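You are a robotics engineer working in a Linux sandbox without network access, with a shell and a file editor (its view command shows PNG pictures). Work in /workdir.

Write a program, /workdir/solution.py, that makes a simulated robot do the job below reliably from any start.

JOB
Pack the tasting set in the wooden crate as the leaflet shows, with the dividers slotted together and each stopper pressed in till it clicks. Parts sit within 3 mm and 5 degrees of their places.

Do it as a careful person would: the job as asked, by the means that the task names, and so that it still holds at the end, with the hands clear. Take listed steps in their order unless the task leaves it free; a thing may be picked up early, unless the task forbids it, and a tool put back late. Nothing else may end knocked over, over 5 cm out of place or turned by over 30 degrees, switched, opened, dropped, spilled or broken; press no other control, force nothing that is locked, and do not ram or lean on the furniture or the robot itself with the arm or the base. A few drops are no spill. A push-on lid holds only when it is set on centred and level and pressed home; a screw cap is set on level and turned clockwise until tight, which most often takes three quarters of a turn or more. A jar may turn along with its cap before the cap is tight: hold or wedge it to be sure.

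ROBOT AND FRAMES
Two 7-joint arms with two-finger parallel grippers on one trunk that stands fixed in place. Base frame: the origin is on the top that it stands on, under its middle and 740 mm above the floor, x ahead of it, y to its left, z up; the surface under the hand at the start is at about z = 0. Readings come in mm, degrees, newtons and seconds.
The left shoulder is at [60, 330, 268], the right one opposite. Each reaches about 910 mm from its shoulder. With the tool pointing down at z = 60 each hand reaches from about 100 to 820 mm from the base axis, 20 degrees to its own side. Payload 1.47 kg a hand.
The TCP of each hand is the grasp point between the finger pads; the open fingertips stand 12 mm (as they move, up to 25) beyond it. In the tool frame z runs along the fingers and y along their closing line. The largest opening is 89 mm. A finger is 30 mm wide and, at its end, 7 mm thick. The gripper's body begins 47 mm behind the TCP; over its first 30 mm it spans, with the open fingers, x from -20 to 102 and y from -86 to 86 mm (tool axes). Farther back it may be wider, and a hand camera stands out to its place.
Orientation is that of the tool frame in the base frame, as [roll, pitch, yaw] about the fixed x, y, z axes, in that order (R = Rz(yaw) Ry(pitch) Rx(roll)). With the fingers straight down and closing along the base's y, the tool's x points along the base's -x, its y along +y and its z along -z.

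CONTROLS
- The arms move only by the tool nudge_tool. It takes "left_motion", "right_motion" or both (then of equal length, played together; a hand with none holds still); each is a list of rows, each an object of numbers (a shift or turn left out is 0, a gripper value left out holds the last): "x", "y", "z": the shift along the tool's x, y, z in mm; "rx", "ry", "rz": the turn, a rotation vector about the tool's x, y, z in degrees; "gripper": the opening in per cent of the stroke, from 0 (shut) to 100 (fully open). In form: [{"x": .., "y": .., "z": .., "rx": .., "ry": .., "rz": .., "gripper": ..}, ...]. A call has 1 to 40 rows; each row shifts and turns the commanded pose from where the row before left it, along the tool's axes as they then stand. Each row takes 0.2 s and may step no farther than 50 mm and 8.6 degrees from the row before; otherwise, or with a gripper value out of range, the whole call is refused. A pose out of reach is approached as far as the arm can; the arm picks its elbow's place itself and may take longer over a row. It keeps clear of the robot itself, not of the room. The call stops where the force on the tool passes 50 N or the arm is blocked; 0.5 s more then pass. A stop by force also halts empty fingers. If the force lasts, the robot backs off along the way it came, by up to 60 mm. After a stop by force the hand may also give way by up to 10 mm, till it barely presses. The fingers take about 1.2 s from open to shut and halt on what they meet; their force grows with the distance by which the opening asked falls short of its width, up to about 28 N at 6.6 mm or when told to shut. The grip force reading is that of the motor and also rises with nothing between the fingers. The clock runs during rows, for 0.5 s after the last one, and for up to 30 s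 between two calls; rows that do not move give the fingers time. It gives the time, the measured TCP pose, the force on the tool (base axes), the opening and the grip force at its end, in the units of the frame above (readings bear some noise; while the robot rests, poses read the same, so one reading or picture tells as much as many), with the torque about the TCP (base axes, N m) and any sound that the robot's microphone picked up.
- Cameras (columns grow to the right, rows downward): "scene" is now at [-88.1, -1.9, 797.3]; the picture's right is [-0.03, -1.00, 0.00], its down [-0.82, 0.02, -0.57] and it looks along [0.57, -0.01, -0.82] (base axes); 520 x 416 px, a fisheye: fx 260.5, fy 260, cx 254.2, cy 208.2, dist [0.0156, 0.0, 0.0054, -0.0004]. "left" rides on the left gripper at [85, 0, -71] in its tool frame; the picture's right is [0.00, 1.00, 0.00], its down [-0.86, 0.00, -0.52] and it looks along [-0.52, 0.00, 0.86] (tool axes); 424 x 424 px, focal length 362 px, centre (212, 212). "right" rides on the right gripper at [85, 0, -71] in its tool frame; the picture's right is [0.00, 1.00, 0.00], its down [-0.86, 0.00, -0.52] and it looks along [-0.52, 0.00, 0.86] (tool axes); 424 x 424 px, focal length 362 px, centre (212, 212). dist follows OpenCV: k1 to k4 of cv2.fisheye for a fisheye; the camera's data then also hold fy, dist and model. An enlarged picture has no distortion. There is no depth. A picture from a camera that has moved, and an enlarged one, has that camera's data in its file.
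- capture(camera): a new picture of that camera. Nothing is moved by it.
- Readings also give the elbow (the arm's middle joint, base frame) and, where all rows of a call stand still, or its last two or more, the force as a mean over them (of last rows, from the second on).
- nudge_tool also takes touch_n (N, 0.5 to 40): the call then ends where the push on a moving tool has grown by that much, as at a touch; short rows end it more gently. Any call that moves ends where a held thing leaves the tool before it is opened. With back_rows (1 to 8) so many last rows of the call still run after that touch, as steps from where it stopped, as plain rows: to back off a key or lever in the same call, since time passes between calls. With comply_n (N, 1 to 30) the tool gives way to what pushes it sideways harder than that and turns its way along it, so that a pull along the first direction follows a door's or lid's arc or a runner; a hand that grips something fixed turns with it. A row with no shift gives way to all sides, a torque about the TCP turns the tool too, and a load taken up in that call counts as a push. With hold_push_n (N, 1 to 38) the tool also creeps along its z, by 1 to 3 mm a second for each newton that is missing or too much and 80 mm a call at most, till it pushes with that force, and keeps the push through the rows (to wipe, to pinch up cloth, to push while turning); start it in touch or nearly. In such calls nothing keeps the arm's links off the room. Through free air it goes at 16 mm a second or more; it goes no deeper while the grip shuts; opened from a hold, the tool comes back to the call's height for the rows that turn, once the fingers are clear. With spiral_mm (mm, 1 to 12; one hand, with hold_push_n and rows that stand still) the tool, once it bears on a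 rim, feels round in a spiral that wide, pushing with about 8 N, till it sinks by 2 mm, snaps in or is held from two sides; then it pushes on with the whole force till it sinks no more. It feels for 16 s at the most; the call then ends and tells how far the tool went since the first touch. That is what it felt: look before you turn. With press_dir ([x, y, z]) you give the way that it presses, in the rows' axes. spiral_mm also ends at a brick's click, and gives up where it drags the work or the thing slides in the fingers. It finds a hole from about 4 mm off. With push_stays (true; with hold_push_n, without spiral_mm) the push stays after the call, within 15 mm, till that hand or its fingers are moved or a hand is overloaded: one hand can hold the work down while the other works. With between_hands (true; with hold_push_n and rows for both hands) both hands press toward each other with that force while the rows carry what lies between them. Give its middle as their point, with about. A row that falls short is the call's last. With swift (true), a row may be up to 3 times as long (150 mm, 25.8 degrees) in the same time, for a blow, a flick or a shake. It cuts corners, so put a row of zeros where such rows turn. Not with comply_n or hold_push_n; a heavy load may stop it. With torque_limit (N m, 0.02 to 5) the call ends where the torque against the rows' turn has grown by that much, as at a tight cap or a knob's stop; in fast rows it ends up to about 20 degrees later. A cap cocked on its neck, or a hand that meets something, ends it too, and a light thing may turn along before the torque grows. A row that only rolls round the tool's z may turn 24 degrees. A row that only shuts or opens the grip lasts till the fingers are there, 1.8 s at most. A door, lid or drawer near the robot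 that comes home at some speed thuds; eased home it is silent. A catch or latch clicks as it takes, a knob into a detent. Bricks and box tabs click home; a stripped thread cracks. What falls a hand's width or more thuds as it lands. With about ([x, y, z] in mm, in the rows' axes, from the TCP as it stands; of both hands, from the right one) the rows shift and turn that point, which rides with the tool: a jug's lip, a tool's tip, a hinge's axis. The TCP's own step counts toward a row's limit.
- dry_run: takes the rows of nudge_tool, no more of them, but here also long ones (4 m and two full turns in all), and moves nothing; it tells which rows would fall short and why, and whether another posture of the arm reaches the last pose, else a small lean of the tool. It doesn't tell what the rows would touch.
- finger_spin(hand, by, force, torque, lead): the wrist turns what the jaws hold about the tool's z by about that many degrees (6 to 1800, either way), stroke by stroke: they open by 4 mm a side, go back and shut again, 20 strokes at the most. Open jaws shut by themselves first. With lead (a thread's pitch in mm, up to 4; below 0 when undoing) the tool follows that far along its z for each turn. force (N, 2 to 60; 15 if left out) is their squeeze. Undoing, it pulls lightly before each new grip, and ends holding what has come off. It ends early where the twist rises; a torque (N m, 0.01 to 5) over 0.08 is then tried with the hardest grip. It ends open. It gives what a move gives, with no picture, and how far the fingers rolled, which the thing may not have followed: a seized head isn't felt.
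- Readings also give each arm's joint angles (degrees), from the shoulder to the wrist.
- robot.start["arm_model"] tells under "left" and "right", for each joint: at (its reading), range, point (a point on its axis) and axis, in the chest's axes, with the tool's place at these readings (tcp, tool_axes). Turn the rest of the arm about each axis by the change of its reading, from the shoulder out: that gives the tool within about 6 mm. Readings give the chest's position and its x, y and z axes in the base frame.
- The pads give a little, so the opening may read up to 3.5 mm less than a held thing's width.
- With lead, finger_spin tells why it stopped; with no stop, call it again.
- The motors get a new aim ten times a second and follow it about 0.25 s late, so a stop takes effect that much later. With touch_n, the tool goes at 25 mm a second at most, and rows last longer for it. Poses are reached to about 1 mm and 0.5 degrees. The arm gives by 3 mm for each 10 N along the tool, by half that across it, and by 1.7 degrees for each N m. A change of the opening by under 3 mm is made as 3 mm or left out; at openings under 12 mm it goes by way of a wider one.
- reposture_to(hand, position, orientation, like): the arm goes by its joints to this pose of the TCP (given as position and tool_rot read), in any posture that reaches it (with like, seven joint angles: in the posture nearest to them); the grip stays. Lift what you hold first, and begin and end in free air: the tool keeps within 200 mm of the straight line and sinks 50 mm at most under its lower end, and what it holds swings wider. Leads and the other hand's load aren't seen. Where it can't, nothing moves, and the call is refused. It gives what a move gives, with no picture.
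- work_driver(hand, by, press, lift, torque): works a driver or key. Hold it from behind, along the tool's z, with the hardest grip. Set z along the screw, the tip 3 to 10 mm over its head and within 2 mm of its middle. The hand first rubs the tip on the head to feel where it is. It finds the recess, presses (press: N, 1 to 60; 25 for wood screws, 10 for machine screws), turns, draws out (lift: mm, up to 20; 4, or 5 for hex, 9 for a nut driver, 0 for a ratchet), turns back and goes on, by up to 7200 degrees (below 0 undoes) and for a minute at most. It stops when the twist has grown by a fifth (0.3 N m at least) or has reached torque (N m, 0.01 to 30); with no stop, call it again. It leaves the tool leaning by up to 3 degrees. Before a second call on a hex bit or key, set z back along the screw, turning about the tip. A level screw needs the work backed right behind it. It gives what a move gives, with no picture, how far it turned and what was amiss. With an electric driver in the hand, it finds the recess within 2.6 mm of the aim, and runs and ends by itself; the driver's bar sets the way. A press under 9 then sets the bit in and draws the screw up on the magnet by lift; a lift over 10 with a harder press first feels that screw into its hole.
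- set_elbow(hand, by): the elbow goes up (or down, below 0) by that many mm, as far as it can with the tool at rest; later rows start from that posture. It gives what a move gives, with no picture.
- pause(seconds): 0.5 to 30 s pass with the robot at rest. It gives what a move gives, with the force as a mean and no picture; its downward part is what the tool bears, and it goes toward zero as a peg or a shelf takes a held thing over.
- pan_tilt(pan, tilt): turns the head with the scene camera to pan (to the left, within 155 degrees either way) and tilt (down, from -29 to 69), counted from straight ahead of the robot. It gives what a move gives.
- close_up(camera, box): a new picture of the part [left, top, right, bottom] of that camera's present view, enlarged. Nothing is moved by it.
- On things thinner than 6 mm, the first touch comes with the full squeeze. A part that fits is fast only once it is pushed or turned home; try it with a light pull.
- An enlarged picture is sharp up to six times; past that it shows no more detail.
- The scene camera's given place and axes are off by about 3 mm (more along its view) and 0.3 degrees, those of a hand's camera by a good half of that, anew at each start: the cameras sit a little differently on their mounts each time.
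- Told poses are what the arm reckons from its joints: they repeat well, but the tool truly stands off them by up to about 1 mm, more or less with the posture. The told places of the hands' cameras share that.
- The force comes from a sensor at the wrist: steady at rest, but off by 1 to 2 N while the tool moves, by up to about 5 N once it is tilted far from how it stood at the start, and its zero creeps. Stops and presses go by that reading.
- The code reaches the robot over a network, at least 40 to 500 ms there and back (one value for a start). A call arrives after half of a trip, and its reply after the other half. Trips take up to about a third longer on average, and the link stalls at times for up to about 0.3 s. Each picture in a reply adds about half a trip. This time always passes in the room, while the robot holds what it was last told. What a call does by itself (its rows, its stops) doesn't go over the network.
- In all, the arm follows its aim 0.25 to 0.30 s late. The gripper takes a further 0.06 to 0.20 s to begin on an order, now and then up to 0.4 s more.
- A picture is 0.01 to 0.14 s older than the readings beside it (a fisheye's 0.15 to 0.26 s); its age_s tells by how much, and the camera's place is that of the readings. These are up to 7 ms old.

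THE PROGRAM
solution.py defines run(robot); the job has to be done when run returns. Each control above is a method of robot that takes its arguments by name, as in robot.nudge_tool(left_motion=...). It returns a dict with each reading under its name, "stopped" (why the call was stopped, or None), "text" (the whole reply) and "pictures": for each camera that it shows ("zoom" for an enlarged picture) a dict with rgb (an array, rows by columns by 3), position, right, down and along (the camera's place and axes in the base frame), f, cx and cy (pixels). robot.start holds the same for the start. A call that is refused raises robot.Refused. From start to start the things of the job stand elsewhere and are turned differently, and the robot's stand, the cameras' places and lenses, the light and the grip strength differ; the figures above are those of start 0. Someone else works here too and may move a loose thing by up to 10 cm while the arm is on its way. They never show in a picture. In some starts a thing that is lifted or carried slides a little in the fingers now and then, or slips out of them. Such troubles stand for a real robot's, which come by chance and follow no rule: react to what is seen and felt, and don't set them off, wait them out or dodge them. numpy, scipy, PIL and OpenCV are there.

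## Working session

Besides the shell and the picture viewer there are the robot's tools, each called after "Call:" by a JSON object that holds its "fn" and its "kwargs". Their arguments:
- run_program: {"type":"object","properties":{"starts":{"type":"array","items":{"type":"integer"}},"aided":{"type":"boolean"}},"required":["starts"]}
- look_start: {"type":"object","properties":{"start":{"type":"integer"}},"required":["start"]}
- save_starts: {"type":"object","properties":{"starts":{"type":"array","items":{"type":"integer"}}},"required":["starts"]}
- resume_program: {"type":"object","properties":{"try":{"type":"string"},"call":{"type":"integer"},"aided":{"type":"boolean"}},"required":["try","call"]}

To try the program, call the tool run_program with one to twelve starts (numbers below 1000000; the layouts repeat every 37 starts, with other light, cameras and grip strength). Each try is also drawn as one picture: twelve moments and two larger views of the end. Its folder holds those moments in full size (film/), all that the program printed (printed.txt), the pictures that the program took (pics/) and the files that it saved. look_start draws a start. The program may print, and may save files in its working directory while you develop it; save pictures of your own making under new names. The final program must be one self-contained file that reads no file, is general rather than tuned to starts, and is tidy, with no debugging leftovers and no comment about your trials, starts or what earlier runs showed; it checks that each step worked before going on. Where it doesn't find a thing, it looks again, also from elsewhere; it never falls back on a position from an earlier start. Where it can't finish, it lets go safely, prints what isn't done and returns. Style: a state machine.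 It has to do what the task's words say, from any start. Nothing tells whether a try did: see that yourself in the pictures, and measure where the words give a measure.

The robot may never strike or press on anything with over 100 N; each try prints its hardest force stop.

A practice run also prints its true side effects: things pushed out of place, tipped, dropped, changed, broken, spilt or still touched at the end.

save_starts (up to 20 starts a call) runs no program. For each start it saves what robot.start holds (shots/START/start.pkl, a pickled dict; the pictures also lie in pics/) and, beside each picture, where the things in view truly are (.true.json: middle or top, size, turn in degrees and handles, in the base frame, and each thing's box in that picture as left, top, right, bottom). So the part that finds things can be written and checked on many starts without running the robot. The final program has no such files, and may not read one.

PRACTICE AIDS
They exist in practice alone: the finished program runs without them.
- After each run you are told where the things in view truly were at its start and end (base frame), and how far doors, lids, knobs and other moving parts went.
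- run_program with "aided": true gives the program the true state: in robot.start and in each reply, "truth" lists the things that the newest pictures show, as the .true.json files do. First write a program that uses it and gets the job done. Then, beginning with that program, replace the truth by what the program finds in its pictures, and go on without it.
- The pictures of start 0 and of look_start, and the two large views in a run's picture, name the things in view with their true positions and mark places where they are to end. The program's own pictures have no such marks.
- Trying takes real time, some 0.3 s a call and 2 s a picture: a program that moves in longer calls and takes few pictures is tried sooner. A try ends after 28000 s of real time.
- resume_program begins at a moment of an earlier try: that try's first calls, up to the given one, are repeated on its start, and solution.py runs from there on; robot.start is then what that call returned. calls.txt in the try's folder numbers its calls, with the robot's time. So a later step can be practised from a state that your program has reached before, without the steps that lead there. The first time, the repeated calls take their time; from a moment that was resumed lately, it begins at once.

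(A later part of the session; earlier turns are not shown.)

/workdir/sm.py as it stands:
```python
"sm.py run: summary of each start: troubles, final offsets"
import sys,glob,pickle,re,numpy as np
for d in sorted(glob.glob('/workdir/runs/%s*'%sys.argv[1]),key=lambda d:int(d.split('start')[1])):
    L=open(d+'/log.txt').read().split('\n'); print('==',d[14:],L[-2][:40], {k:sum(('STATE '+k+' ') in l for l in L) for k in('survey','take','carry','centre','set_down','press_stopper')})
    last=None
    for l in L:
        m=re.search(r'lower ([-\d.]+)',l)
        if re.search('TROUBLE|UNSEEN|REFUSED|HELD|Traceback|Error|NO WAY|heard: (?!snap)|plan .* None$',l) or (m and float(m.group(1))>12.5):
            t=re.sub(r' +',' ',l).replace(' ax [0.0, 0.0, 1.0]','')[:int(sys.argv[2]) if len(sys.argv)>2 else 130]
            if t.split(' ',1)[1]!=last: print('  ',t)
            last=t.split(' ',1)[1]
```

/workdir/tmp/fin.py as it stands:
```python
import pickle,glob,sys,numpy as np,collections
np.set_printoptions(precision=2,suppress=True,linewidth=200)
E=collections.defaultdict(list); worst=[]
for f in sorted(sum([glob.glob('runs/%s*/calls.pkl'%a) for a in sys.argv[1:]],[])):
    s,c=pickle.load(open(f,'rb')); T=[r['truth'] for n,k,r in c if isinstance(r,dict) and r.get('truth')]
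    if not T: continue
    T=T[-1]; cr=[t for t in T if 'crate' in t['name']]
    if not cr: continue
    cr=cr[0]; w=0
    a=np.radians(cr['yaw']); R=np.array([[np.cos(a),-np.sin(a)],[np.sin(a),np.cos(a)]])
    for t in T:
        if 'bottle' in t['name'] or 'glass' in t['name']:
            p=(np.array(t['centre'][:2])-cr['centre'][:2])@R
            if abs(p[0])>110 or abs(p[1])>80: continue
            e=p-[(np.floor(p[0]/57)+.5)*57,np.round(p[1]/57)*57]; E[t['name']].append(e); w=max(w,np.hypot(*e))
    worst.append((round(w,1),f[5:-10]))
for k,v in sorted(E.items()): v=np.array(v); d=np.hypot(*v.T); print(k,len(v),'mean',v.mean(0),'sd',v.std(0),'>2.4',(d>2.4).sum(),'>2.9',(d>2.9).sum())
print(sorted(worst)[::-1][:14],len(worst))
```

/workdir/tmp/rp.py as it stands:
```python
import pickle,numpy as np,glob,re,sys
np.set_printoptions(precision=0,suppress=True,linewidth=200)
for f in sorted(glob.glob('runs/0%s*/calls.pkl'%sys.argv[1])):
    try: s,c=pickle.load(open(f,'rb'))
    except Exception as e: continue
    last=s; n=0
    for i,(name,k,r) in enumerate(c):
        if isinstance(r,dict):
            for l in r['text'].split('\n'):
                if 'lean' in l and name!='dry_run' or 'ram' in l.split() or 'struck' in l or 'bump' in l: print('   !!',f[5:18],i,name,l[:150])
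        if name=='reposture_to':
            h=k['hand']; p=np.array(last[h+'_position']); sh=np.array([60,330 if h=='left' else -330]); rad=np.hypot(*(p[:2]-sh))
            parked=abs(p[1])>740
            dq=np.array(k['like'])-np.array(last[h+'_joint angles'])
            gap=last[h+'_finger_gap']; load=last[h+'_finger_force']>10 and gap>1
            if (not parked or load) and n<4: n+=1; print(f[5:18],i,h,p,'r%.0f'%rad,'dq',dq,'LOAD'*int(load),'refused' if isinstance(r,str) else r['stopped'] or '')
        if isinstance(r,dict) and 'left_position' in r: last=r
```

Call:
{"fn": "run_program", "kwargs": {"starts": [217,222,223,224,225,226,227,228], "aided": true}}

```text
start 217: the program ran to its end; ended at 2413 s after 1563 calls; force stops 0; side effects: none; picture: runs/044_start217/film.png
truly, at the start (base frame, mm): wooden crate middle [365.0, 30.0, 35.0], turned -90.0 degrees; long divider middle [405.0, 298.0, 32.0], turned -90.0 degrees; long divider middle [445.0, 298.0, 32.0], turned -90.0 degrees; short divider middle [285.0, 290.0, 32.0], turned -90.0 degrees; short divider middle [325.0, 290.0, 32.0], turned -90.0 degrees; short divider middle [365.0, 290.0, 32.0], turned -90.0 degrees; blue bottle middle [406.0, -449.0, 23.0], turned -11.0 degrees; blue shot glass middle [250.0, -149.0, 39.0], turned -14.0 degrees; blue shot glass middle [564.0, -305.0, 19.0], turned 88.0 degrees; blue shot glass middle [426.0, -284.0, 39.0], turned -154.0 degrees; green bottle middle [494.0, -428.0, 22.0], turned -1.0 degrees; green shot glass middle [151.0, -221.0, 19.0], turned -85.0 degrees; green shot glass middle [357.0, -142.0, 39.0], turned 90.0 degrees; green shot glass middle [444.0, -206.0, 39.0], turned 90.0 degrees; orange bottle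 middle [151.0, -385.0, 48.0], turned -138.0 degrees; orange shot glass middle [444.0, -142.0, 39.0], turned 90.0 degrees
truly, at the end (base frame, mm): wooden crate middle [366.0, 30.0, 35.0], turned -90.0 degrees; long divider middle [394.0, 30.0, 38.0], turned -90.0 degrees; long divider middle [337.0, 30.0, 38.0], turned -90.0 degrees; short divider middle [366.0, 86.0, 38.0], turned 180.0 degrees; short divider middle [366.0, 30.0, 38.0], turned -180.0 degrees; short divider middle [366.0, -28.0, 38.0], turned 180.0 degrees; blue bottle middle [422.0, 116.0, 63.0], turned -113.0 degrees; blue shot glass middle [424.0, 58.0, 45.0], turned -13.0 degrees; blue shot glass middle [423.0, -56.0, 45.0], turned -148.0 degrees; blue shot glass middle [424.0, 1.0, 45.0], turned -154.0 degrees; green bottle middle [365.0, 116.0, 63.0], turned -50.0 degrees; green shot glass middle [364.0, -55.0, 45.0], turned 165.0 degrees; green shot glass middle [366.0, 58.0, 45.0], turned 15.0 degrees; green shot glass middle [367.0, 1.0, 45.0], turned 91.0 degrees; orange bottle middle [307.0, 114.0, 63.0], turned -142.0 degrees; orange shot glass middle [308.0, 58.0, 45.0], turned 105.0 degrees
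Trouble in state seat_solid: the green bottle doesn't go in
Trouble in state take: the green bottle isn't seen where it was
Trouble in state seat_solid: the green bottle doesn't go in
The tasting set is packed.
calls 1563 clock 2412.5 cpu 127

start 222: the program ran to its end; ended at 1621 s after 1103 calls; force stops 0; side effects: none; picture: runs/044_start222/film.png
truly, at the start (base frame, mm): wooden crate middle [315.0, 130.0, 35.0], turned -90.0 degrees; long divider middle [355.0, 398.0, 32.0], turned -90.0 degrees; long divider middle [395.0, 398.0, 32.0], turned -90.0 degrees; short divider middle [235.0, 390.0, 32.0], turned -90.0 degrees; short divider middle [275.0, 390.0, 32.0], turned -90.0 degrees; short divider middle [315.0, 390.0, 32.0], turned -90.0 degrees; blue bottle middle [309.0, -264.0, 57.0], turned 121.0 degrees; blue shot glass middle [180.0, -100.0, 39.0], turned -58.0 degrees; blue shot glass middle [272.0, -108.0, 39.0], turned -18.0 degrees; blue shot glass middle [363.0, -172.0, 39.0], turned -92.0 degrees; green bottle middle [383.0, -264.0, 57.0], turned -152.0 degrees; green shot glass middle [77.0, -59.0, 30.0], turned 83.0 degrees; green shot glass middle [314.0, -35.0, 39.0], turned 107.0 degrees; green shot glass middle [394.0, -106.0, 39.0], turned 90.0 degrees; orange bottle middle [232.0, -249.0, 57.0], turned -92.0 degrees; orange shot glass middle [394.0, -42.0, 39.0], turned 90.0 degrees
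truly, at the end (base frame, mm): wooden crate middle [315.0, 131.0, 35.0], turned -90.0 degrees; long divider middle [344.0, 131.0, 38.0], turned -90.0 degrees; long divider middle [287.0, 131.0, 38.0], turned -90.0 degrees; short divider middle [316.0, 188.0, 38.0], turned -180.0 degrees; short divider middle [315.0, 131.0, 38.0], turned 180.0 degrees; short divider middle [315.0, 75.0, 38.0], turned 180.0 degrees; blue bottle middle [373.0, 216.0, 63.0], turned 129.0 degrees; blue shot glass middle [373.0, 102.0, 45.0], turned -12.0 degrees; blue shot glass middle [372.0, 159.0, 45.0], turned -18.0 degrees; blue shot glass middle [373.0, 44.0, 45.0], turned -62.0 degrees; green bottle middle [315.0, 217.0, 63.0], turned -152.0 degrees; green shot glass middle [315.0, 45.0, 45.0], turned 83.0 degrees; green shot glass middle [315.0, 159.0, 45.0], turned 167.0 degrees; green shot glass middle [316.0, 101.0, 45.0], turned 135.0 degrees; orange bottle middle [258.0, 217.0, 63.0], turned -89.0 degrees; orange shot glass middle [258.0, 158.0, 45.0], turned 75.0 degrees
Trouble in state take: stopped in row 5 (right hand): the held thing left the tool; the commanded pose is now the measured one
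Trouble in state take: the fingers didn't get hold of the orange glass
Trouble in state take: stopped in row 5 (right hand): the held thing left the tool; the commanded pose is now the measured one
Not done: orange glass not centred
calls 1103 clock 1621.0 cpu 108

start 223: the program ran to its end; ended at 1670 s after 1061 calls; force stops 0; side effects: none; picture: runs/044_start223/film.png
truly, at the start (base frame, mm): wooden crate middle [365.0, 30.0, 35.0], turned -90.0 degrees; long divider middle [405.0, 298.0, 32.0], turned -90.0 degrees; long divider middle [445.0, 298.0, 32.0], turned -90.0 degrees; short divider middle [285.0, 290.0, 32.0], turned -90.0 degrees; short divider middle [325.0, 290.0, 32.0], turned -90.0 degrees; short divider middle [365.0, 290.0, 32.0], turned -90.0 degrees; blue bottle middle [383.0, -352.0, 57.0], turned 43.0 degrees; blue shot glass middle [149.0, -160.0, 30.0], turned -1.0 degrees; blue shot glass middle [559.0, -239.0, 20.0], turned -92.0 degrees; blue shot glass middle [444.0, -270.0, 39.0], turned 90.0 degrees; green bottle middle [472.0, -354.0, 57.0], turned -92.0 degrees; green shot glass middle [207.0, -241.0, 39.0], turned -169.0 degrees; green shot glass middle [357.0, -142.0, 39.0], turned 90.0 degrees; green shot glass middle [444.0, -206.0, 39.0], turned 90.0 degrees; orange bottle middle [274.0, -311.0, 57.0], turned -42.0 degrees; orange shot glass middle [444.0, -142.0, 39.0], turned 90.0 degrees
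truly, at the end (base frame, mm): wooden crate middle [367.0, 30.0, 35.0], turned -90.0 degrees; long divider middle [396.0, 29.0, 38.0], turned -90.0 degrees; long divider middle [339.0, 29.0, 38.0], turned -90.0 degrees; short divider middle [368.0, 86.0, 38.0], turned -179.0 degrees; short divider middle [368.0, 29.0, 38.0], turned 180.0 degrees; short divider middle [368.0, -28.0, 38.0], turned 180.0 degrees; blue bottle middle [425.0, 117.0, 63.0], turned 43.0 degrees; blue shot glass middle [425.0, 60.0, 45.0], turned 29.0 degrees; blue shot glass middle [425.0, -55.0, 45.0], turned 35.0 degrees; blue shot glass middle [424.0, 3.0, 45.0], turned -76.0 degrees; green bottle middle [368.0, 117.0, 63.0], turned 28.0 degrees; green shot glass middle [367.0, -56.0, 45.0], turned -65.0 degrees; green shot glass middle [367.0, 58.0, 45.0], turned 90.0 degrees; green shot glass middle [368.0, 2.0, 45.0], turned 138.0 degrees; orange bottle middle [311.0, 116.0, 63.0], turned -42.0 degrees; orange shot glass middle [310.0, 58.0, 45.0], turned 90.0 degrees
Trouble in state take: the fingers didn't get hold of the green glass
The tasting set is packed.
calls 1061 clock 1670.0 cpu 85

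start 224: the program ran to its end; ended at 1825 s after 986 calls; force stops 0; side effects: none; picture: runs/044_start224/film.png
truly, at the start (base frame, mm): wooden crate middle [315.0, 30.0, 35.0], turned -90.0 degrees; long divider middle [355.0, 298.0, 32.0], turned -90.0 degrees; long divider middle [395.0, 298.0, 32.0], turned -90.0 degrees; short divider middle [235.0, 290.0, 32.0], turned -90.0 degrees; short divider middle [275.0, 290.0, 32.0], turned -90.0 degrees; short divider middle [315.0, 290.0, 32.0], turned -90.0 degrees; blue bottle middle [291.0, -308.0, 57.0], turned -136.0 degrees; blue shot glass middle [220.0, -142.0, 39.0], turned 90.0 degrees; blue shot glass middle [504.0, -336.0, 20.0], turned -116.0 degrees; blue shot glass middle [394.0, -270.0, 39.0], turned 90.0 degrees; green bottle middle [394.0, -334.0, 57.0], turned 90.0 degrees; green shot glass middle [163.0, -207.0, 39.0], turned 4.0 degrees; green shot glass middle [283.0, -136.0, 39.0], turned 23.0 degrees; green shot glass middle [394.0, -206.0, 39.0], turned 90.0 degrees; orange bottle middle [189.0, -345.0, 57.0], turned -116.0 degrees; orange shot glass middle [394.0, -142.0, 39.0], turned 90.0 degrees
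truly, at the end (base frame, mm): wooden crate middle [316.0, 31.0, 35.0], turned -90.0 degrees; long divider middle [345.0, 30.0, 38.0], turned -90.0 degrees; long divider middle [288.0, 30.0, 38.0], turned -90.0 degrees; short divider middle [317.0, 88.0, 38.0], turned 180.0 degrees; short divider middle [317.0, 31.0, 38.0], turned 0.0 degrees; short divider middle [317.0, -26.0, 38.0], turned -180.0 degrees; blue bottle middle [374.0, 117.0, 63.0], turned -136.0 degrees; blue shot glass middle [373.0, 60.0, 45.0], turned 135.0 degrees; blue shot glass middle [373.0, -54.0, 45.0], turned 176.0 degrees; blue shot glass middle [374.0, 0.0, 45.0], turned 150.0 degrees; green bottle middle [316.0, 117.0, 63.0], turned 90.0 degrees; green shot glass middle [317.0, -56.0, 45.0], turned 7.0 degrees; green shot glass middle [317.0, 59.0, 45.0], turned 68.0 degrees; green shot glass middle [317.0, 1.0, 45.0], turned -180.0 degrees; orange bottle middle [261.0, 116.0, 63.0], turned 46.0 degrees; orange shot glass middle [259.0, 59.0, 45.0], turned 60.0 degrees
The tasting set is packed.
calls 986 clock 1824.9 cpu 78

start 225: the program ran to its end; ended at 1913 s after 1183 calls; force stops 0; side effects: none; picture: runs/044_start225/film.png
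truly, at the start (base frame, mm): wooden crate middle [365.0, 30.0, 35.0], turned -90.0 degrees; long divider middle [405.0, 298.0, 32.0], turned -90.0 degrees; long divider middle [445.0, 298.0, 32.0], turned -90.0 degrees; short divider middle [285.0, 290.0, 32.0], turned -90.0 degrees; short divider middle [325.0, 290.0, 32.0], turned -90.0 degrees; short divider middle [365.0, 290.0, 32.0], turned -90.0 degrees; blue bottle middle [357.0, -334.0, 57.0], turned 90.0 degrees; blue shot glass middle [136.0, -164.0, 30.0], turned -175.0 degrees; blue shot glass middle [357.0, -206.0, 39.0], turned 90.0 degrees; blue shot glass middle [418.0, -340.0, 39.0], turned -174.0 degrees; green bottle middle [496.0, -338.0, 57.0], turned 46.0 degrees; green shot glass middle [164.0, -211.0, 20.0], turned 96.0 degrees; green shot glass middle [357.0, -142.0, 39.0], turned 90.0 degrees; green shot glass middle [562.0, -257.0, 20.0], turned -72.0 degrees; orange bottle middle [290.0, -359.0, 57.0], turned 109.0 degrees; orange shot glass middle [445.0, -166.0, 39.0], turned -112.0 degrees
truly, at the end (base frame, mm): wooden crate middle [366.0, 31.0, 35.0], turned -90.0 degrees; long divider middle [395.0, 30.0, 38.0], turned -90.0 degrees; long divider middle [338.0, 30.0, 38.0], turned -90.0 degrees; short divider middle [366.0, 87.0, 38.0], turned -180.0 degrees; short divider middle [367.0, 30.0, 38.0], turned 180.0 degrees; short divider middle [366.0, -27.0, 38.0], turned 180.0 degrees; blue bottle middle [424.0, 117.0, 63.0], turned 95.0 degrees; blue shot glass middle [423.0, 3.0, 45.0], turned -176.0 degrees; blue shot glass middle [424.0, 59.0, 45.0], turned 30.0 degrees; blue shot glass middle [423.0, -54.0, 45.0], turned -144.0 degrees; green bottle middle [365.0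, 116.0, 63.0], turned 47.0 degrees; green shot glass middle [365.0, 2.0, 45.0], turned -71.0 degrees; green shot glass middle [367.0, 58.0, 45.0], turned 135.0 degrees; green shot glass middle [366.0, -55.0, 45.0], turned 88.0 degrees; orange bottle middle [309.0, 117.0, 63.0], turned 109.0 degrees; orange shot glass middle [310.0, 59.0, 45.0], turned -52.0 degrees
Trouble in state take: the stopper isn't seen where it was
The tasting set is packed.
calls 1183 clock 1912.8 cpu 114

start 226: the program ran to its end; ended at 2007 s after 1313 calls; force stops 0; side effects: none; picture: runs/044_start226/film.png
truly, at the start (base frame, mm): wooden crate middle [365.0, -20.0, 35.0], turned -90.0 degrees; long divider middle [405.0, 248.0, 32.0], turned -90.0 degrees; long divider middle [445.0, 248.0, 32.0], turned -90.0 degrees; short divider middle [285.0, 240.0, 32.0], turned -90.0 degrees; short divider middle [325.0, 240.0, 32.0], turned -90.0 degrees; short divider middle [365.0, 240.0, 32.0], turned -90.0 degrees; blue bottle middle [368.0, -408.0, 57.0], turned -53.0 degrees; blue shot glass middle [208.0, -333.0, 39.0], turned -87.0 degrees; blue shot glass middle [357.0, -256.0, 39.0], turned 90.0 degrees; blue shot glass middle [444.0, -320.0, 39.0], turned 90.0 degrees; green bottle middle [484.0, -378.0, 57.0], turned 175.0 degrees; green shot glass middle [259.0, -215.0, 39.0], turned -72.0 degrees; green shot glass middle [333.0, -186.0, 39.0], turned 112.0 degrees; green shot glass middle [444.0, -256.0, 39.0], turned 90.0 degrees; orange shot glass middle [444.0, -192.0, 39.0], turned 90.0 degrees; orange shot glass middle [155.0, -221.0, 30.0], turned 46.0 degrees
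truly, at the end (base frame, mm): wooden crate middle [367.0, -20.0, 35.0], turned -90.0 degrees; long divider middle [396.0, -21.0, 38.0], turned -90.0 degrees; long divider middle [339.0, -21.0, 38.0], turned -90.0 degrees; short divider middle [367.0, 37.0, 38.0], turned 0.0 degrees; short divider middle [367.0, -21.0, 38.0], turned -180.0 degrees; short divider middle [368.0, -78.0, 38.0], turned -180.0 degrees; blue bottle middle [424.0, 67.0, 63.0], turned -53.0 degrees; blue shot glass middle [426.0, -106.0, 45.0], turned 3.0 degrees; blue shot glass middle [425.0, 9.0, 45.0], turned 135.0 degrees; blue shot glass middle [424.0, -48.0, 45.0], turned 90.0 degrees; green bottle middle [367.0, 66.0, 63.0], turned 175.0 degrees; green shot glass middle [367.0, -47.0, 45.0], turned -72.0 degrees; green shot glass middle [367.0, 9.0, 45.0], turned 142.0 degrees; green shot glass middle [368.0, -106.0, 45.0], turned 75.0 degrees; orange bottle middle [311.0, 64.0, 63.0], turned -177.0 degrees; orange shot glass middle [311.0, 8.0, 45.0], turned 75.0 degrees
The tasting set is packed.
calls 1313 clock 2007.4 cpu 111

start 227: the program ran to its end; ended at 1862 s after 1246 calls; force stops 0; side effects: none; picture: runs/044_start227/film.png
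truly, at the start (base frame, mm): wooden crate middle [365.0, 130.0, 35.0], turned -90.0 degrees; long divider middle [405.0, 398.0, 32.0], turned -90.0 degrees; long divider middle [445.0, 398.0, 32.0], turned -90.0 degrees; short divider middle [285.0, 390.0, 32.0], turned -90.0 degrees; short divider middle [325.0, 390.0, 32.0], turned -90.0 degrees; short divider middle [365.0, 390.0, 32.0], turned -90.0 degrees; blue bottle middle [357.0, -234.0, 57.0], turned 90.0 degrees; blue shot glass middle [270.0, -42.0, 39.0], turned 90.0 degrees; blue shot glass middle [357.0, -106.0, 39.0], turned 90.0 degrees; blue shot glass middle [444.0, -170.0, 39.0], turned 90.0 degrees; green bottle middle [570.0, -253.0, 22.0], turned 87.0 degrees; green shot glass middle [110.0, -215.0, 30.0], turned -9.0 degrees; green shot glass middle [357.0, -42.0, 39.0], turned 90.0 degrees; green shot glass middle [444.0, -106.0, 39.0], turned 90.0 degrees; orange bottle middle [294.0, -187.0, 57.0], turned -67.0 degrees; orange shot glass middle [444.0, -42.0, 39.0], turned 90.0 degrees
truly, at the end (base frame, mm): wooden crate middle [367.0, 131.0, 35.0], turned -90.0 degrees; long divider middle [396.0, 130.0, 38.0], turned -90.0 degrees; long divider middle [339.0, 130.0, 38.0], turned -90.0 degrees; short divider middle [368.0, 187.0, 38.0], turned 180.0 degrees; short divider middle [367.0, 129.0, 38.0], turned 180.0 degrees; short divider middle [367.0, 73.0, 38.0], turned 180.0 degrees; blue bottle middle [425.0, 215.0, 63.0], turned 91.0 degrees; blue shot glass middle [424.0, 159.0, 45.0], turned 132.0 degrees; blue shot glass middle [424.0, 102.0, 45.0], turned 80.0 degrees; blue shot glass middle [424.0, 44.0, 45.0], turned 135.0 degrees; green bottle middle [367.0, 217.0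, 63.0], turned 146.0 degrees; green shot glass middle [365.0, 44.0, 45.0], turned -55.0 degrees; green shot glass middle [367.0, 159.0, 45.0], turned 75.0 degrees; green shot glass middle [367.0, 102.0, 45.0], turned 11.0 degrees; orange bottle middle [310.0, 217.0, 63.0], turned -68.0 degrees; orange shot glass middle [310.0, 159.0, 45.0], turned 176.0 degrees
Trouble in state take: stopped in row 5 (right hand): the held thing left the tool; the commanded pose is now the measured one
Trouble in state take: stopped in row 5 (right hand): the held thing left the tool; the commanded pose is now the measured one
Trouble in state take: stopped in row 5 (right hand): the held thing left the tool; the commanded pose is now the measured one
The tasting set is packed.
calls 1246 clock 1862.0 cpu 102

start 228: the program ran to its end; ended at 1853 s after 1061 calls; force stops 0; side effects: none; picture: runs/044_start228/film.png
truly, at the start (base frame, mm): wooden crate middle [315.0, 130.0, 35.0], turned -90.0 degrees; long divider middle [355.0, 398.0, 32.0], turned -90.0 degrees; long divider middle [395.0, 398.0, 32.0], turned -90.0 degrees; short divider middle [235.0, 390.0, 32.0], turned -90.0 degrees; short divider middle [275.0, 390.0, 32.0], turned -90.0 degrees; short divider middle [315.0, 390.0, 32.0], turned -90.0 degrees; blue bottle middle [307.0, -234.0, 57.0], turned 90.0 degrees; blue shot glass middle [85.0, -54.0, 30.0], turned -177.0 degrees; blue shot glass middle [307.0, -106.0, 39.0], turned 90.0 degrees; blue shot glass middle [504.0, -194.0, 19.0], turned 98.0 degrees; green bottle middle [378.0, -204.0, 57.0], turned -76.0 degrees; green shot glass middle [89.0, -205.0, 30.0], turned -88.0 degrees; green shot glass middle [307.0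, -42.0, 39.0], turned 90.0 degrees; green shot glass middle [394.0, -106.0, 39.0], turned 90.0 degrees; orange bottle middle [229.0, -332.0, 22.0], turned 170.0 degrees; orange shot glass middle [394.0, -42.0, 39.0], turned 90.0 degrees
truly, at the end (base frame, mm): wooden crate middle [316.0, 131.0, 35.0], turned -90.0 degrees; long divider middle [345.0, 130.0, 38.0], turned -90.0 degrees; long divider middle [288.0, 130.0, 38.0], turned -90.0 degrees; short divider middle [316.0, 187.0, 38.0], turned -180.0 degrees; short divider middle [316.0, 130.0, 38.0], turned -180.0 degrees; short divider middle [316.0, 73.0, 38.0], turned 180.0 degrees; blue bottle middle [373.0, 217.0, 63.0], turned 90.0 degrees; blue shot glass middle [372.0, 101.0, 45.0], turned 108.0 degrees; blue shot glass middle [374.0, 159.0, 45.0], turned 136.0 degrees; blue shot glass middle [372.0, 46.0, 45.0], turned 169.0 degrees; green bottle middle [316.0, 217.0, 63.0], turned -76.0 degrees; green shot glass middle [314.0, 45.0, 45.0], turned -119.0 degrees; green shot glass middle [316.0, 159.0, 45.0], turned 90.0 degrees; green shot glass middle [317.0, 101.0, 45.0], turned 92.0 degrees; orange bottle middle [258.0, 218.0, 63.0], turned 136.0 degrees; orange shot glass middle [259.0, 159.0, 45.0], turned 45.0 degrees
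Trouble in state take: stopped in row 5 (right hand): the held thing left the tool; the commanded pose is now the measured one
The tasting set is packed.
calls 1061 clock 1852.7 cpu 82
```

```bash
cd /workdir && python3 sm.py 044 | grep -v " lower 4[0-4]" && python3 tmp/fin.py 044 | tail -1 && python3 tmp/rp.py 44 | grep -E '!!|LOAD|refused'
```

```text
== 044_start217 1563/2412   REPOSTURE right {'survey': 2, 'take': 31, 'carry': 38, 'centre': 8, 'set_down': 8, 'press_stopper': 3}
   317/566 lower 16.7 xy [0.6 0. ] F [0.2, 0.8, -0.6]
   393/683 HELD green bottle [ 492.1 -425.1 90.7] ax [-0.02, -1.0, -0.02] changed 0.3 err [-0.9 1.9 -1.3] tilt 90 gap 43.3
   398/692 HELD green bottle [ 575.2 -519.3 117.8] ax [-0.0, 0.0, 1.0] changed 0.3 err [-0.8 1.7 -4.2] tilt 1 gap 43.3
   421/728 HELD green bottle [ 571.8 -522.3 117.3] ax [0.0, -0.0, 1.0] changed 0.1 err [-3.2 0.7 0.3] tilt 0 gap 21.6
   430/751 HELD green bottle [368.2 114.1 129.9] ax [-0.15, -0.04, 0.99] changed 6.4 err [ 1.2 0.1 -3.1] tilt 0 gap 21.6
   434/756 lower 38.1 xy [-0.3 0.2] F [-0.1, -0.1, -1.1]
   442/766 HELD green bottle [363.4 114.5 133. ] changed 6.4 err [ 3.4 0.5 -4. ] tilt 12 gap 21.1
   446/771 lower 37.8 xy [-0.2 0.4] F [-0.4, -0.2, 0.1]
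   454/780 HELD green bottle [363. 114.5 133.8] ax [-0.0, 0.0, 1.0] changed 6.4 err [ 4. 0.5 -4.2] tilt 11 gap 21.1
   456/784 lower 37.9 xy [-0. 0.2] F [-0.1, 0.3, -1.0]
   464/793 HELD green bottle [365.1 115.1 133.3] ax [-0.0, -0.0, 1.0] changed 6.4 err [ 3.1 0.1 -4.7] tilt 12 gap 21.1
   466/796 lower 37.4 xy [-0.6 0.7] F [-0.3, -0.1, -1.5]
   473/804 HELD green bottle [364.4 112.8 133.7] ax [0.0, 0.01, 1.0] changed 6.4 err [ 4.4 0.8 -4.3] tilt 13 gap 21.1
   477/810 lower 37.2 xy [ 0.5 -0.1] F [0.2, -0.3, -0.6]
   485/819 HELD green bottle [363.8 116.2 133.4] ax [-0.0, 0.01, 1.0] changed 6.4 err [ 4.8 1.2 -4.6] tilt 14 gap 21.1
   487/822 lower 37.3 xy [0. 0.5] F [0.4, -0.1, 0.2]
   489/825 TROUBLE seat_solid the green bottle doesn't go in
   507/850 TROUBLE take the green bottle isn't seen where it was
   562/940 HELD green bottle [ 265.2 -223.6 120.2] ax [-0.0, -0.0, 1.0] changed 6.2 err [-9.8 -0.6 -6.8] tilt 0 gap 22.8
   568/949 HELD green bottle [364.4 112.8 132.9] ax [-0.01, 0.0, 1.0] changed 6.2 err [-8.6 -0.2 -8.1] tilt 0 gap 22.8
   571/953 lower 36.9 xy [ 0.3 -0.5] F [-0.3, 0.5, 0.1]
   580/962 HELD green bottle [364.5 113. 133.1] ax [-0.0, -0.0, 1.0] changed 6.2 err [-9.5 0. -7.9] tilt 0 gap 22.8
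   584/968 lower 37.0 xy [0.9 0.2] F [0.4, 0.4, 0.0]
   594/979 HELD green bottle [366.2 114. 133.1] ax [0.0, -0.0, 1.0] changed 6.2 err [-8.8 -1. -7.9] tilt 0 gap 22.8
   596/982 lower 37.0 xy [-0.5 0.6] F [0.3, -0.1, -0.2]
   605/991 HELD green bottle [363. 113.3 133.2] ax [0.0, -0.0, 1.0] changed 6.2 err [-9. -0.7 -7.8] tilt 0 gap 22.8
   607/995 lower 37.1 xy [ 0.4 -0.4] F [0.2, 0.3, -0.4]
   618/1006 HELD green bottle [364.6 114.8 134.4] changed 6.2 err [-9.4 -0.2 -7.6] tilt 0 gap 22.8
   621/1011 lower 36.9 xy [ 0.3 -0.1] F [-0.4, 0.4, 0.2]
   632/1022 HELD green bottle [365.6 111.7 133. ] changed 6.2 err [-9.4 -0.3 -8. ] tilt 0 gap 22.8
   636/1028 lower 37.1 xy [0.3 0.3] F [-0.2, 0.1, -0.1]
   638/1030 TROUBLE seat_solid the green bottle doesn't go in
   679/1095 plan blue bottle [ 403.5 -450.5 21.7] ax [-0.08, -1.0, 0.03] None
   720/1170 HELD blue bottle [ 499.7 -446.7 89.5] ax [-0.08, -1.0, 0.01] changed 0.2 err [-1.3 2.3 -2.5] tilt 90 gap 43.5
   727/1181 HELD blue bottle [ 590. -475.2 119.5] ax [0.0, -0.0, 1.0] changed 0.2 err [-1. 0.8 -4.5] tilt 1 gap 43.5
   747/1213 HELD blue bottle [ 588.3 -476. 117.5] ax [-0.0, 0.0, 1.0] changed 0.6 err [-3.7 -1. 0.5] tilt 0 gap 22.8
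   755/1234 HELD blue bottle [421. 113.7 133.2] ax [0.0, -0.0, 1.0] changed 0.6 err [-3. -1.3 0.2] tilt 0 gap 22.8
   967/1507 HELD green glass [ 354.5 -142.7 108.5] ax [-0.0, -0.0, 1.0] changed 0.0 err [-2.5 -0.7 -0.5] tilt 0 gap 42.0
   1114/1697 HELD blue glass [ 423.4 -283.9 108.6] ax [-0.0, 0.0, 1.0] changed 0.3 err [-2.6 0.1 -0.4] tilt 0 gap 41.6
   1137/1731 NO WAY [ 244. -311.7 150.2]
   1235/1899 HELD green glass [ 411.9 -280. 96.3] ax [-0.7, -0.71, -0.02] changed 1.1 err [-2.1 -0. -3.7] tilt 87 gap 43.5
   1241/1908 HELD green glass [ 290.8 -295.5 110.2] ax [-0.01, 0.0, 1.0] changed 1.1 err [-1.2 -1.5 -1.8] tilt 4 gap 43.5
   1355/2109 HELD blue glass [ 410.2 -279.9 110.4] ax [-0.0, 0.0, 1.0] changed 0.1 err [-1.8 -0.9 -1.6] tilt 2 gap 43.5
== 044_start222 1103/1621   REPOSTURE right {'survey': 4, 'take': 26, 'carry': 21, 'centre': 5, 'set_down': 1, 'press_stopper': 3}
   376/628 TROUBLE take stopped in row 5 (right hand): the held thing left the tool; the commanded pose is now the measured one
   881/1271 NO WAY [ 24.1 -163.8 141.2]
   888/1283 NO WAY [ 17.1 -159.7 139. ]
   903/1312 TROUBLE take the fingers didn't get hold of the orange glass
   984/1436 TROUBLE take stopped in row 5 (right hand): the held thing left the tool; the commanded pose is now the measured one
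   1077/1570 plan orange glass [262.2 100.5 45. ] None
== 044_start223 1061/1670   REPOSTURE right {'survey': 2, 'take': 25, 'carry': 22, 'centre': 1, 'set_down': 2, 'press_stopper': 3}
   691/1089 TROUBLE take the fingers didn't get hold of the green glass
   908/1433 NO WAY [ 208.1 -242.9 150.2]
== 044_start224 986/1825   REPOSTURE right {'survey': 1, 'take': 24, 'carry': 22, 'centre': 0, 'set_down': 2, 'press_stopper': 3}
   71/162 NO WAY [157. -6. 177.5]
   72/164 NO WAY [197.1 -53.9 177.5]
   73/166 NO WAY [ 197.1 -116.3 177.5]
   74/168 NO WAY [ 132.4 -121.5 196.2]
   75/171 NO WAY [ 95.5 4.8 177.5]
   76/173 NO WAY [ 104. -126.6 196.2]
   77/175 NO WAY [ 79.1 -58. 196.2]
== 044_start225 1183/1913   REPOSTURE right {'survey': 2, 'take': 28, 'carry': 25, 'centre': 1, 'set_down': 5, 'press_stopper': 3}
   261/467 HELD short divider [364.8 29.9 133.3] yaw 180.0 changed 0.4 err [-1.2 -0.1 2.8] tilt 0 gap 2.7
   527/882 TROUBLE take the stopper isn't seen where it was
   653/1084 UNSEEN orange bottle 1 views q0.00
   935/1484 NO WAY [ 155.6 -208. 101.3]
== 044_start226 1313/2007   REPOSTURE right {'survey': 1, 'take': 29, 'carry': 28, 'centre': 3, 'set_down': 5, 'press_stopper': 3}
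   412/681 NO WAY [ 148.4 -448. 100.5]
   628/1108 HELD orange bottle [ 579.8 -322. 89.6] ax [-0.71, -0.7, 0.02] changed 0.4 err [ 3.8 3. -1.4] tilt 90 gap 43.2
   635/1118 HELD orange bottle [ 515.1 -520.4 118. ] ax [-0.0, -0.0, 1.0] changed 0.4 err [-0.9 -1.4 -6. ] tilt 2 gap 43.2
   654/1146 HELD orange bottle [ 514.7 -518.7 117.6] ax [0.0, -0.0, 1.0] changed 0.5 err [-2.3 -0.7 0.6] tilt 0 gap 22.4
   967/1532 NO WAY [ 260. -215.9 150.2]
== 044_start227 1246/1862   REPOSTURE right {'survey': 4, 'take': 28, 'carry': 25, 'centre': 1, 'set_down': 5, 'press_stopper': 3}
   134/260 HELD long divider [337. 130.2 132.7] yaw -90.1 changed 0.6 err [0. 1.2 3.2] tilt 0 gap 2.9
   139/268 lower 45.4 xy [ 0.5 -0. ] F [-0.3, 0.6, 0.1]
   222/390 lower 47.1 xy [ 0.4 -0.3] F [-0.3, -0.1, 0.4]
   458/750 TROUBLE take stopped in row 5 (right hand): the held thing left the tool; the commanded pose is now the measured one
   712/1092 UNSEEN orange bottle 1 views q0.00
   784/1185 TROUBLE take stopped in row 5 (right hand): the held thing left the tool; the commanded pose is now the measured one
== 044_start228 1055/1835 STATE choose cpu 82 {'survey': 2, 'take': 24, 'carry': 23, 'centre': 1, 'set_down': 3, 'press_stopper': 3}
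   767/1369 TROUBLE take stopped in row 5 (right hand): the held thing left the tool; the commanded pose is now the measured one
[(np.float64(2.7), '044_start224'), (np.float64(2.5), '044_start227'), (np.float64(2.5), '044_start217'), (np.float64(2.1), '044_start228'), (np.float64(2.1), '044_start226'), (np.float64(1.8), '044_start225'), (np.float64(1.8), '044_start223'), (np.float64(1.8), '044_start222')] 8
```

```bash
cd /workdir && grep -n "TROUBLE" runs/044_start217/log.txt | cut -c1-100; awk -F/ '($1+0>=340 && $1+0<=520)' runs/044_start217/log.txt | sed 's/  */ /g' | grep -v "STATE\|crate" | cut -c1-170 | head -50; echo; grep -E "STATE (centre|review)|offset orange glass|gap|lower" runs/044_start222/log.txt | sed 's/  */ /g' | tail -50 | cut -c1-120
```

```text
181:489/825 TROUBLE seat_solid the green bottle doesn't go in
191:507/850 TROUBLE take the green bottle isn't seen where it was
242:638/1030 TROUBLE seat_solid the green bottle doesn't go in
342/609 REPOSTURE left
350/620 fit track orange bottle [ 150.2 -385. 47.5] ax [0.0, 0.0, 1.0] moved [1. 1. 0.] 0deg q0.48 err [-0.8 0. -0.5] tilt 0
354/628 gap 22.0
362/642 drift right [-54. 9. 60. 2. -21. -7. 15.] [ 50. 14. -3. 109. 33. 67. 62.]
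372/654 lower -0.9 xy [-0.8 0.2] F [-0.1, 0.2, -0.5]
378/660 offset orange bottle [1. 1.3] q0.47 err [ 1.5 -1.8 -0.5] tilt 0
378/660 plan green bottle [ 492.2 -428.8 20.6] ax [-0.03, -1.0, -0.01] right b60 w44 c2/7/17 lean 31/60 way [0. 0. 1.] to green bottle [ 575. -520. 48.5] ax [0.0, 0.0, 1.
385/671 fit track green bottle [ 492.3 -425.4 20.6] ax [-0.02, -1.0, -0.01] moved [0. 3.4 0. ] 0deg q0.54 err [-1.7 2.6 -1.4] tilt 90
389/679 gap 43.3
393/683 HELD green bottle [ 492.1 -425.1 90.7] ax [-0.02, -1.0, -0.02] changed 0.3 err [-0.9 1.9 -1.3] tilt 90 gap 43.3
398/692 HELD green bottle [ 575.2 -519.3 117.8] ax [-0.0, 0.0, 1.0] changed 0.3 err [-0.8 1.7 -4.2] tilt 1 gap 43.3
403/702 lower -4.5 xy [-0.5 -0.2] F [-0.6, 0.1, -0.1]
407/707 plan green bottle [ 575. -520. 47.5] ax [0.0, 0.0, 1.0] right b0 w23 c0/4/4 lean 0/0 way [0. 0. 1.] to green bottle [364.3 113.2 63.5] ax [0.0, 0.0, 1.0]
413/715 fit track green bottle [ 572.3 -522.4 47.5] ax [0.0, 0.0, 1.0] moved [-2.7 -2.4 0. ] 0deg q0.53 err [-3.7 0.6 -0.5] tilt 0
418/725 gap 21.6
421/728 HELD green bottle [ 571.8 -522.3 117.3] ax [0.0, -0.0, 1.0] changed 0.1 err [-3.2 0.7 0.3] tilt 0 gap 21.6
430/751 HELD green bottle [368.2 114.1 129.9] ax [-0.15, -0.04, 0.99] changed 6.4 err [ 1.2 0.1 -3.1] tilt 0 gap 21.6
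434/756 lower 38.1 xy [-0.3 0.2] F [-0.1, -0.1, -1.1]
440/766 drift right [-37. 7. 46. -0. -20. 1. 14.] [ 53. 21. -0. 95. 6. 71. -144.]
442/766 HELD green bottle [363.4 114.5 133. ] ax [0.0, 0.0, 1.0] changed 6.4 err [ 3.4 0.5 -4. ] tilt 12 gap 21.1
446/771 lower 37.8 xy [-0.2 0.4] F [-0.4, -0.2, 0.1]
452/780 drift right [-38. 7. 46. -0. -20. 1. 14.] [ 53. 21. -0. 95. 6. 72. -144.]
454/780 HELD green bottle [363. 114.5 133.8] ax [-0.0, 0.0, 1.0] changed 6.4 err [ 4. 0.5 -4.2] tilt 11 gap 21.1
456/784 lower 37.9 xy [-0. 0.2] F [-0.1, 0.3, -1.0]
462/793 drift right [-38. 7. 46. -1. -20. 1. 14.] [ 53. 21. -0. 95. 6. 72. -144.]
464/793 HELD green bottle [365.1 115.1 133.3] ax [-0.0, -0.0, 1.0] changed 6.4 err [ 3.1 0.1 -4.7] tilt 12 gap 21.1
466/796 lower 37.4 xy [-0.6 0.7] F [-0.3, -0.1, -1.5]
471/804 drift right [-38. 7. 46. -1. -20. 2. 14.] [ 53. 21. -0. 95. 6. 71. -144.]
473/804 HELD green bottle [364.4 112.8 133.7] ax [0.0, 0.01, 1.0] changed 6.4 err [ 4.4 0.8 -4.3] tilt 13 gap 21.1
477/810 lower 37.2 xy [ 0.5 -0.1] F [0.2, -0.3, -0.6]
483/819 drift right [-37. 7. 46. -1. -20. 2. 14.] [ 53. 21. -0. 95. 6. 71. -144.]
485/819 HELD green bottle [363.8 116.2 133.4] ax [-0.0, 0.01, 1.0] changed 6.4 err [ 4.8 1.2 -4.6] tilt 14 gap 21.1
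487/822 lower 37.3 xy [0. 0.5] F [0.4, -0.1, 0.2]
489/825 TROUBLE seat_solid the green bottle doesn't go in
494/834 drift right [-26. 3. 24. 0. 13. -1. -13.] [ 48. -35. -22. 152. -11. 70. -160.]
497/841 lower 0.1 xy [0.1 0.5] F [-0.6, -0.1, -0.3]
500/845 plan green bottle [ 290. -220. 56.5] ax [0.0, 0.0, 1.0] right b0 w23 c0/5/4 lean 0/0 way [0. 0. 1.] to green bottle [364.1 114.5 63.5] ax [0.0, 0.0, 1.0]
506/850 fit track green bottle [ 288. -219.1 56.5] ax [0.0, 0.0, 1.0] moved [-2. 0.9 0. ] 0deg q0.20 err [13. 2.9 -0.5] tilt 0
507/850 fit track green bottle [ 273.9 -223.6 56.5] ax [0.0, 0.0, 1.0] moved [-16.1 -3.6 0. ] 0deg q0.58 err [-1.1 -1.6 -0.5] tilt 0
507/850 TROUBLE take the green bottle isn't seen where it was
513/863 REPOSTURE right
515/863 mat [353.9 29.7] q0.40

504/812 lower 0.3 xy [-0.9 -1. ] F [-0.2, 1.3, 0.1]
515/824 gap 0.0
519/831 lower 1.1 xy [-0.1 -0.3] F [0.4, 0.9, -0.2]
544/861 gap 23.7
562/882 lower 0.3 xy [-0.4 0.7] F [-0.2, 0.6, -0.3]
571/892 gap 0.0
575/899 lower 1.1 xy [-0.3 0.5] F [-0.3, 0.8, -0.4]
601/930 gap 23.9
618/950 lower 0.0 xy [-0.6 1. ] F [0.0, 0.8, -0.1]
628/961 gap 0.0
632/968 lower 1.2 xy [0.1 0.7] F [0.3, 0.8, 0.0]
654/994 gap 41.6
667/1010 lower -0.1 xy [0.5 0.8] F [0.3, 1.1, -0.4]
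681/1026 gap 42.8
696/1043 lower 0.0 xy [ 0.3 -0.7] F [0.1, 1.5, -0.6]
701/1047 offset orange glass [ 0.8 -0.2] q0.53 err [-0. 0.2 0. ] tilt 0
711/1061 gap 43.2
726/1079 lower -0.5 xy [-0.1 0.6] F [0.2, 1.1, -0.5]
742/1098 gap 43.2
754/1111 lower 0.0 xy [ 0.2 -0.4] F [-0.3, 1.1, -0.7]
767/1128 gap 42.3
783/1147 lower -0.2 xy [-0.4 0.6] F [-0.1, 0.9, -0.7]
795/1163 gap 43.7
807/1177 lower -0.2 xy [ 0.8 -0.2] F [0.1, 1.2, -1.3]
813/1182 offset orange glass [0.7 0.9] q0.49 err [ 1.2 -57. 0. ] tilt 0
822/1196 gap 43.7
837/1214 lower -0.3 xy [-0.2 0.6] F [0.4, 1.0, -1.3]
852/1232 gap 43.7
867/1249 lower -0.1 xy [0.1 0.3] F [0.4, 1.1, -0.9]
902/1310 gap 0.0
957/1402 gap 42.8
971/1418 lower -0.2 xy [0. 0.1] F [-0.8, 0.4, -0.7]
983/1434 gap 43.7
1035/1515 gap 42.8
1048/1531 lower 0.0 xy [-0.1 0.4] F [-0.5, 1.0, -1.4]
1053/1535 offset orange glass [ 0.5 -0.6] q0.53 err [ -0.4 -113.2 0. ] tilt 0
1053/1535 STATE review cpu 97
1071/1561 offset orange glass [ 1.9 -0.9] q0.43 err [ 0.1 -0.4 0. ] tilt 0
1071/1561 offset orange glass [1. 3.7] q0.44 err [ 4.5 -56.6 0. ] tilt 0
1071/1561 offset orange glass [ 0.7 -1.4] q0.45 err [ -0.9 -113.3 0. ] tilt 0
1071/1561 STATE centre cpu 99
1077/1570 offset orange glass [ 0.6 -0.4] q0.47 err [ 0.1 -0.1 0. ] tilt 0
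1077/1570 STATE centre cpu 100
1077/1570 STATE centre cpu 101
1077/1570 STATE centre cpu 102
1077/1570 STATE centre cpu 104
1077/1570 STATE review cpu 105
1095/1598 offset orange glass [ 0.8 -0.2] q0.43 err [ 0.5 0.7 -0. ] tilt 0
1095/1598 offset orange glass [1.1 1.3] q0.42 err [ 1.9 -56.6 -0. ] tilt 0
1095/1598 offset orange glass [ 0.8 -0.6] q0.47 err [ -0.2 -113.3 -0. ] tilt 0
```

```bash
cd /workdir; ls; wc -l src/*; cat build.py
```

```text
base.py
build.py
cases.py
cl.py
collect.py
dev.py
devtail.py
ed.py
exp.py
fl.sh
kin.py
lg.sh
ov.py
pic.py
pics
replay.py
runs
shots
sm.py
solution.py
src
start0
tmp
tools.py
   131 src/a_geometry.py
   146 src/b_view.py
   174 src/c_robot.py
   147 src/d_fixtures.py
   336 src/e_solids.py
   202 src/f_dividers.py
   179 src/g_world.py
   370 src/h_plan.py
   185 src/i_arm.py
   892 src/j_job.py
  2762 total
"build.py [final] [KEY=VALUE ...]"
import sys,glob
s=''.join(open(f).read().rstrip('\n')+'\n' for f in sorted(glob.glob('/workdir/src/*.py')))
import re
s=re.sub(r'\n+(# -{60,})',r'\n\n\n\1',s)
if 'final' not in sys.argv:
    s+='\n\nOPT=dict(%s)\n'%','.join(a for a in sys.argv[1:] if '=' in a)+open('/workdir/devtail.py').read()
open('/workdir/solution.py','w').write(s); compile(s,'solution.py','exec'); print(len(s.splitlines()),'lines')
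```

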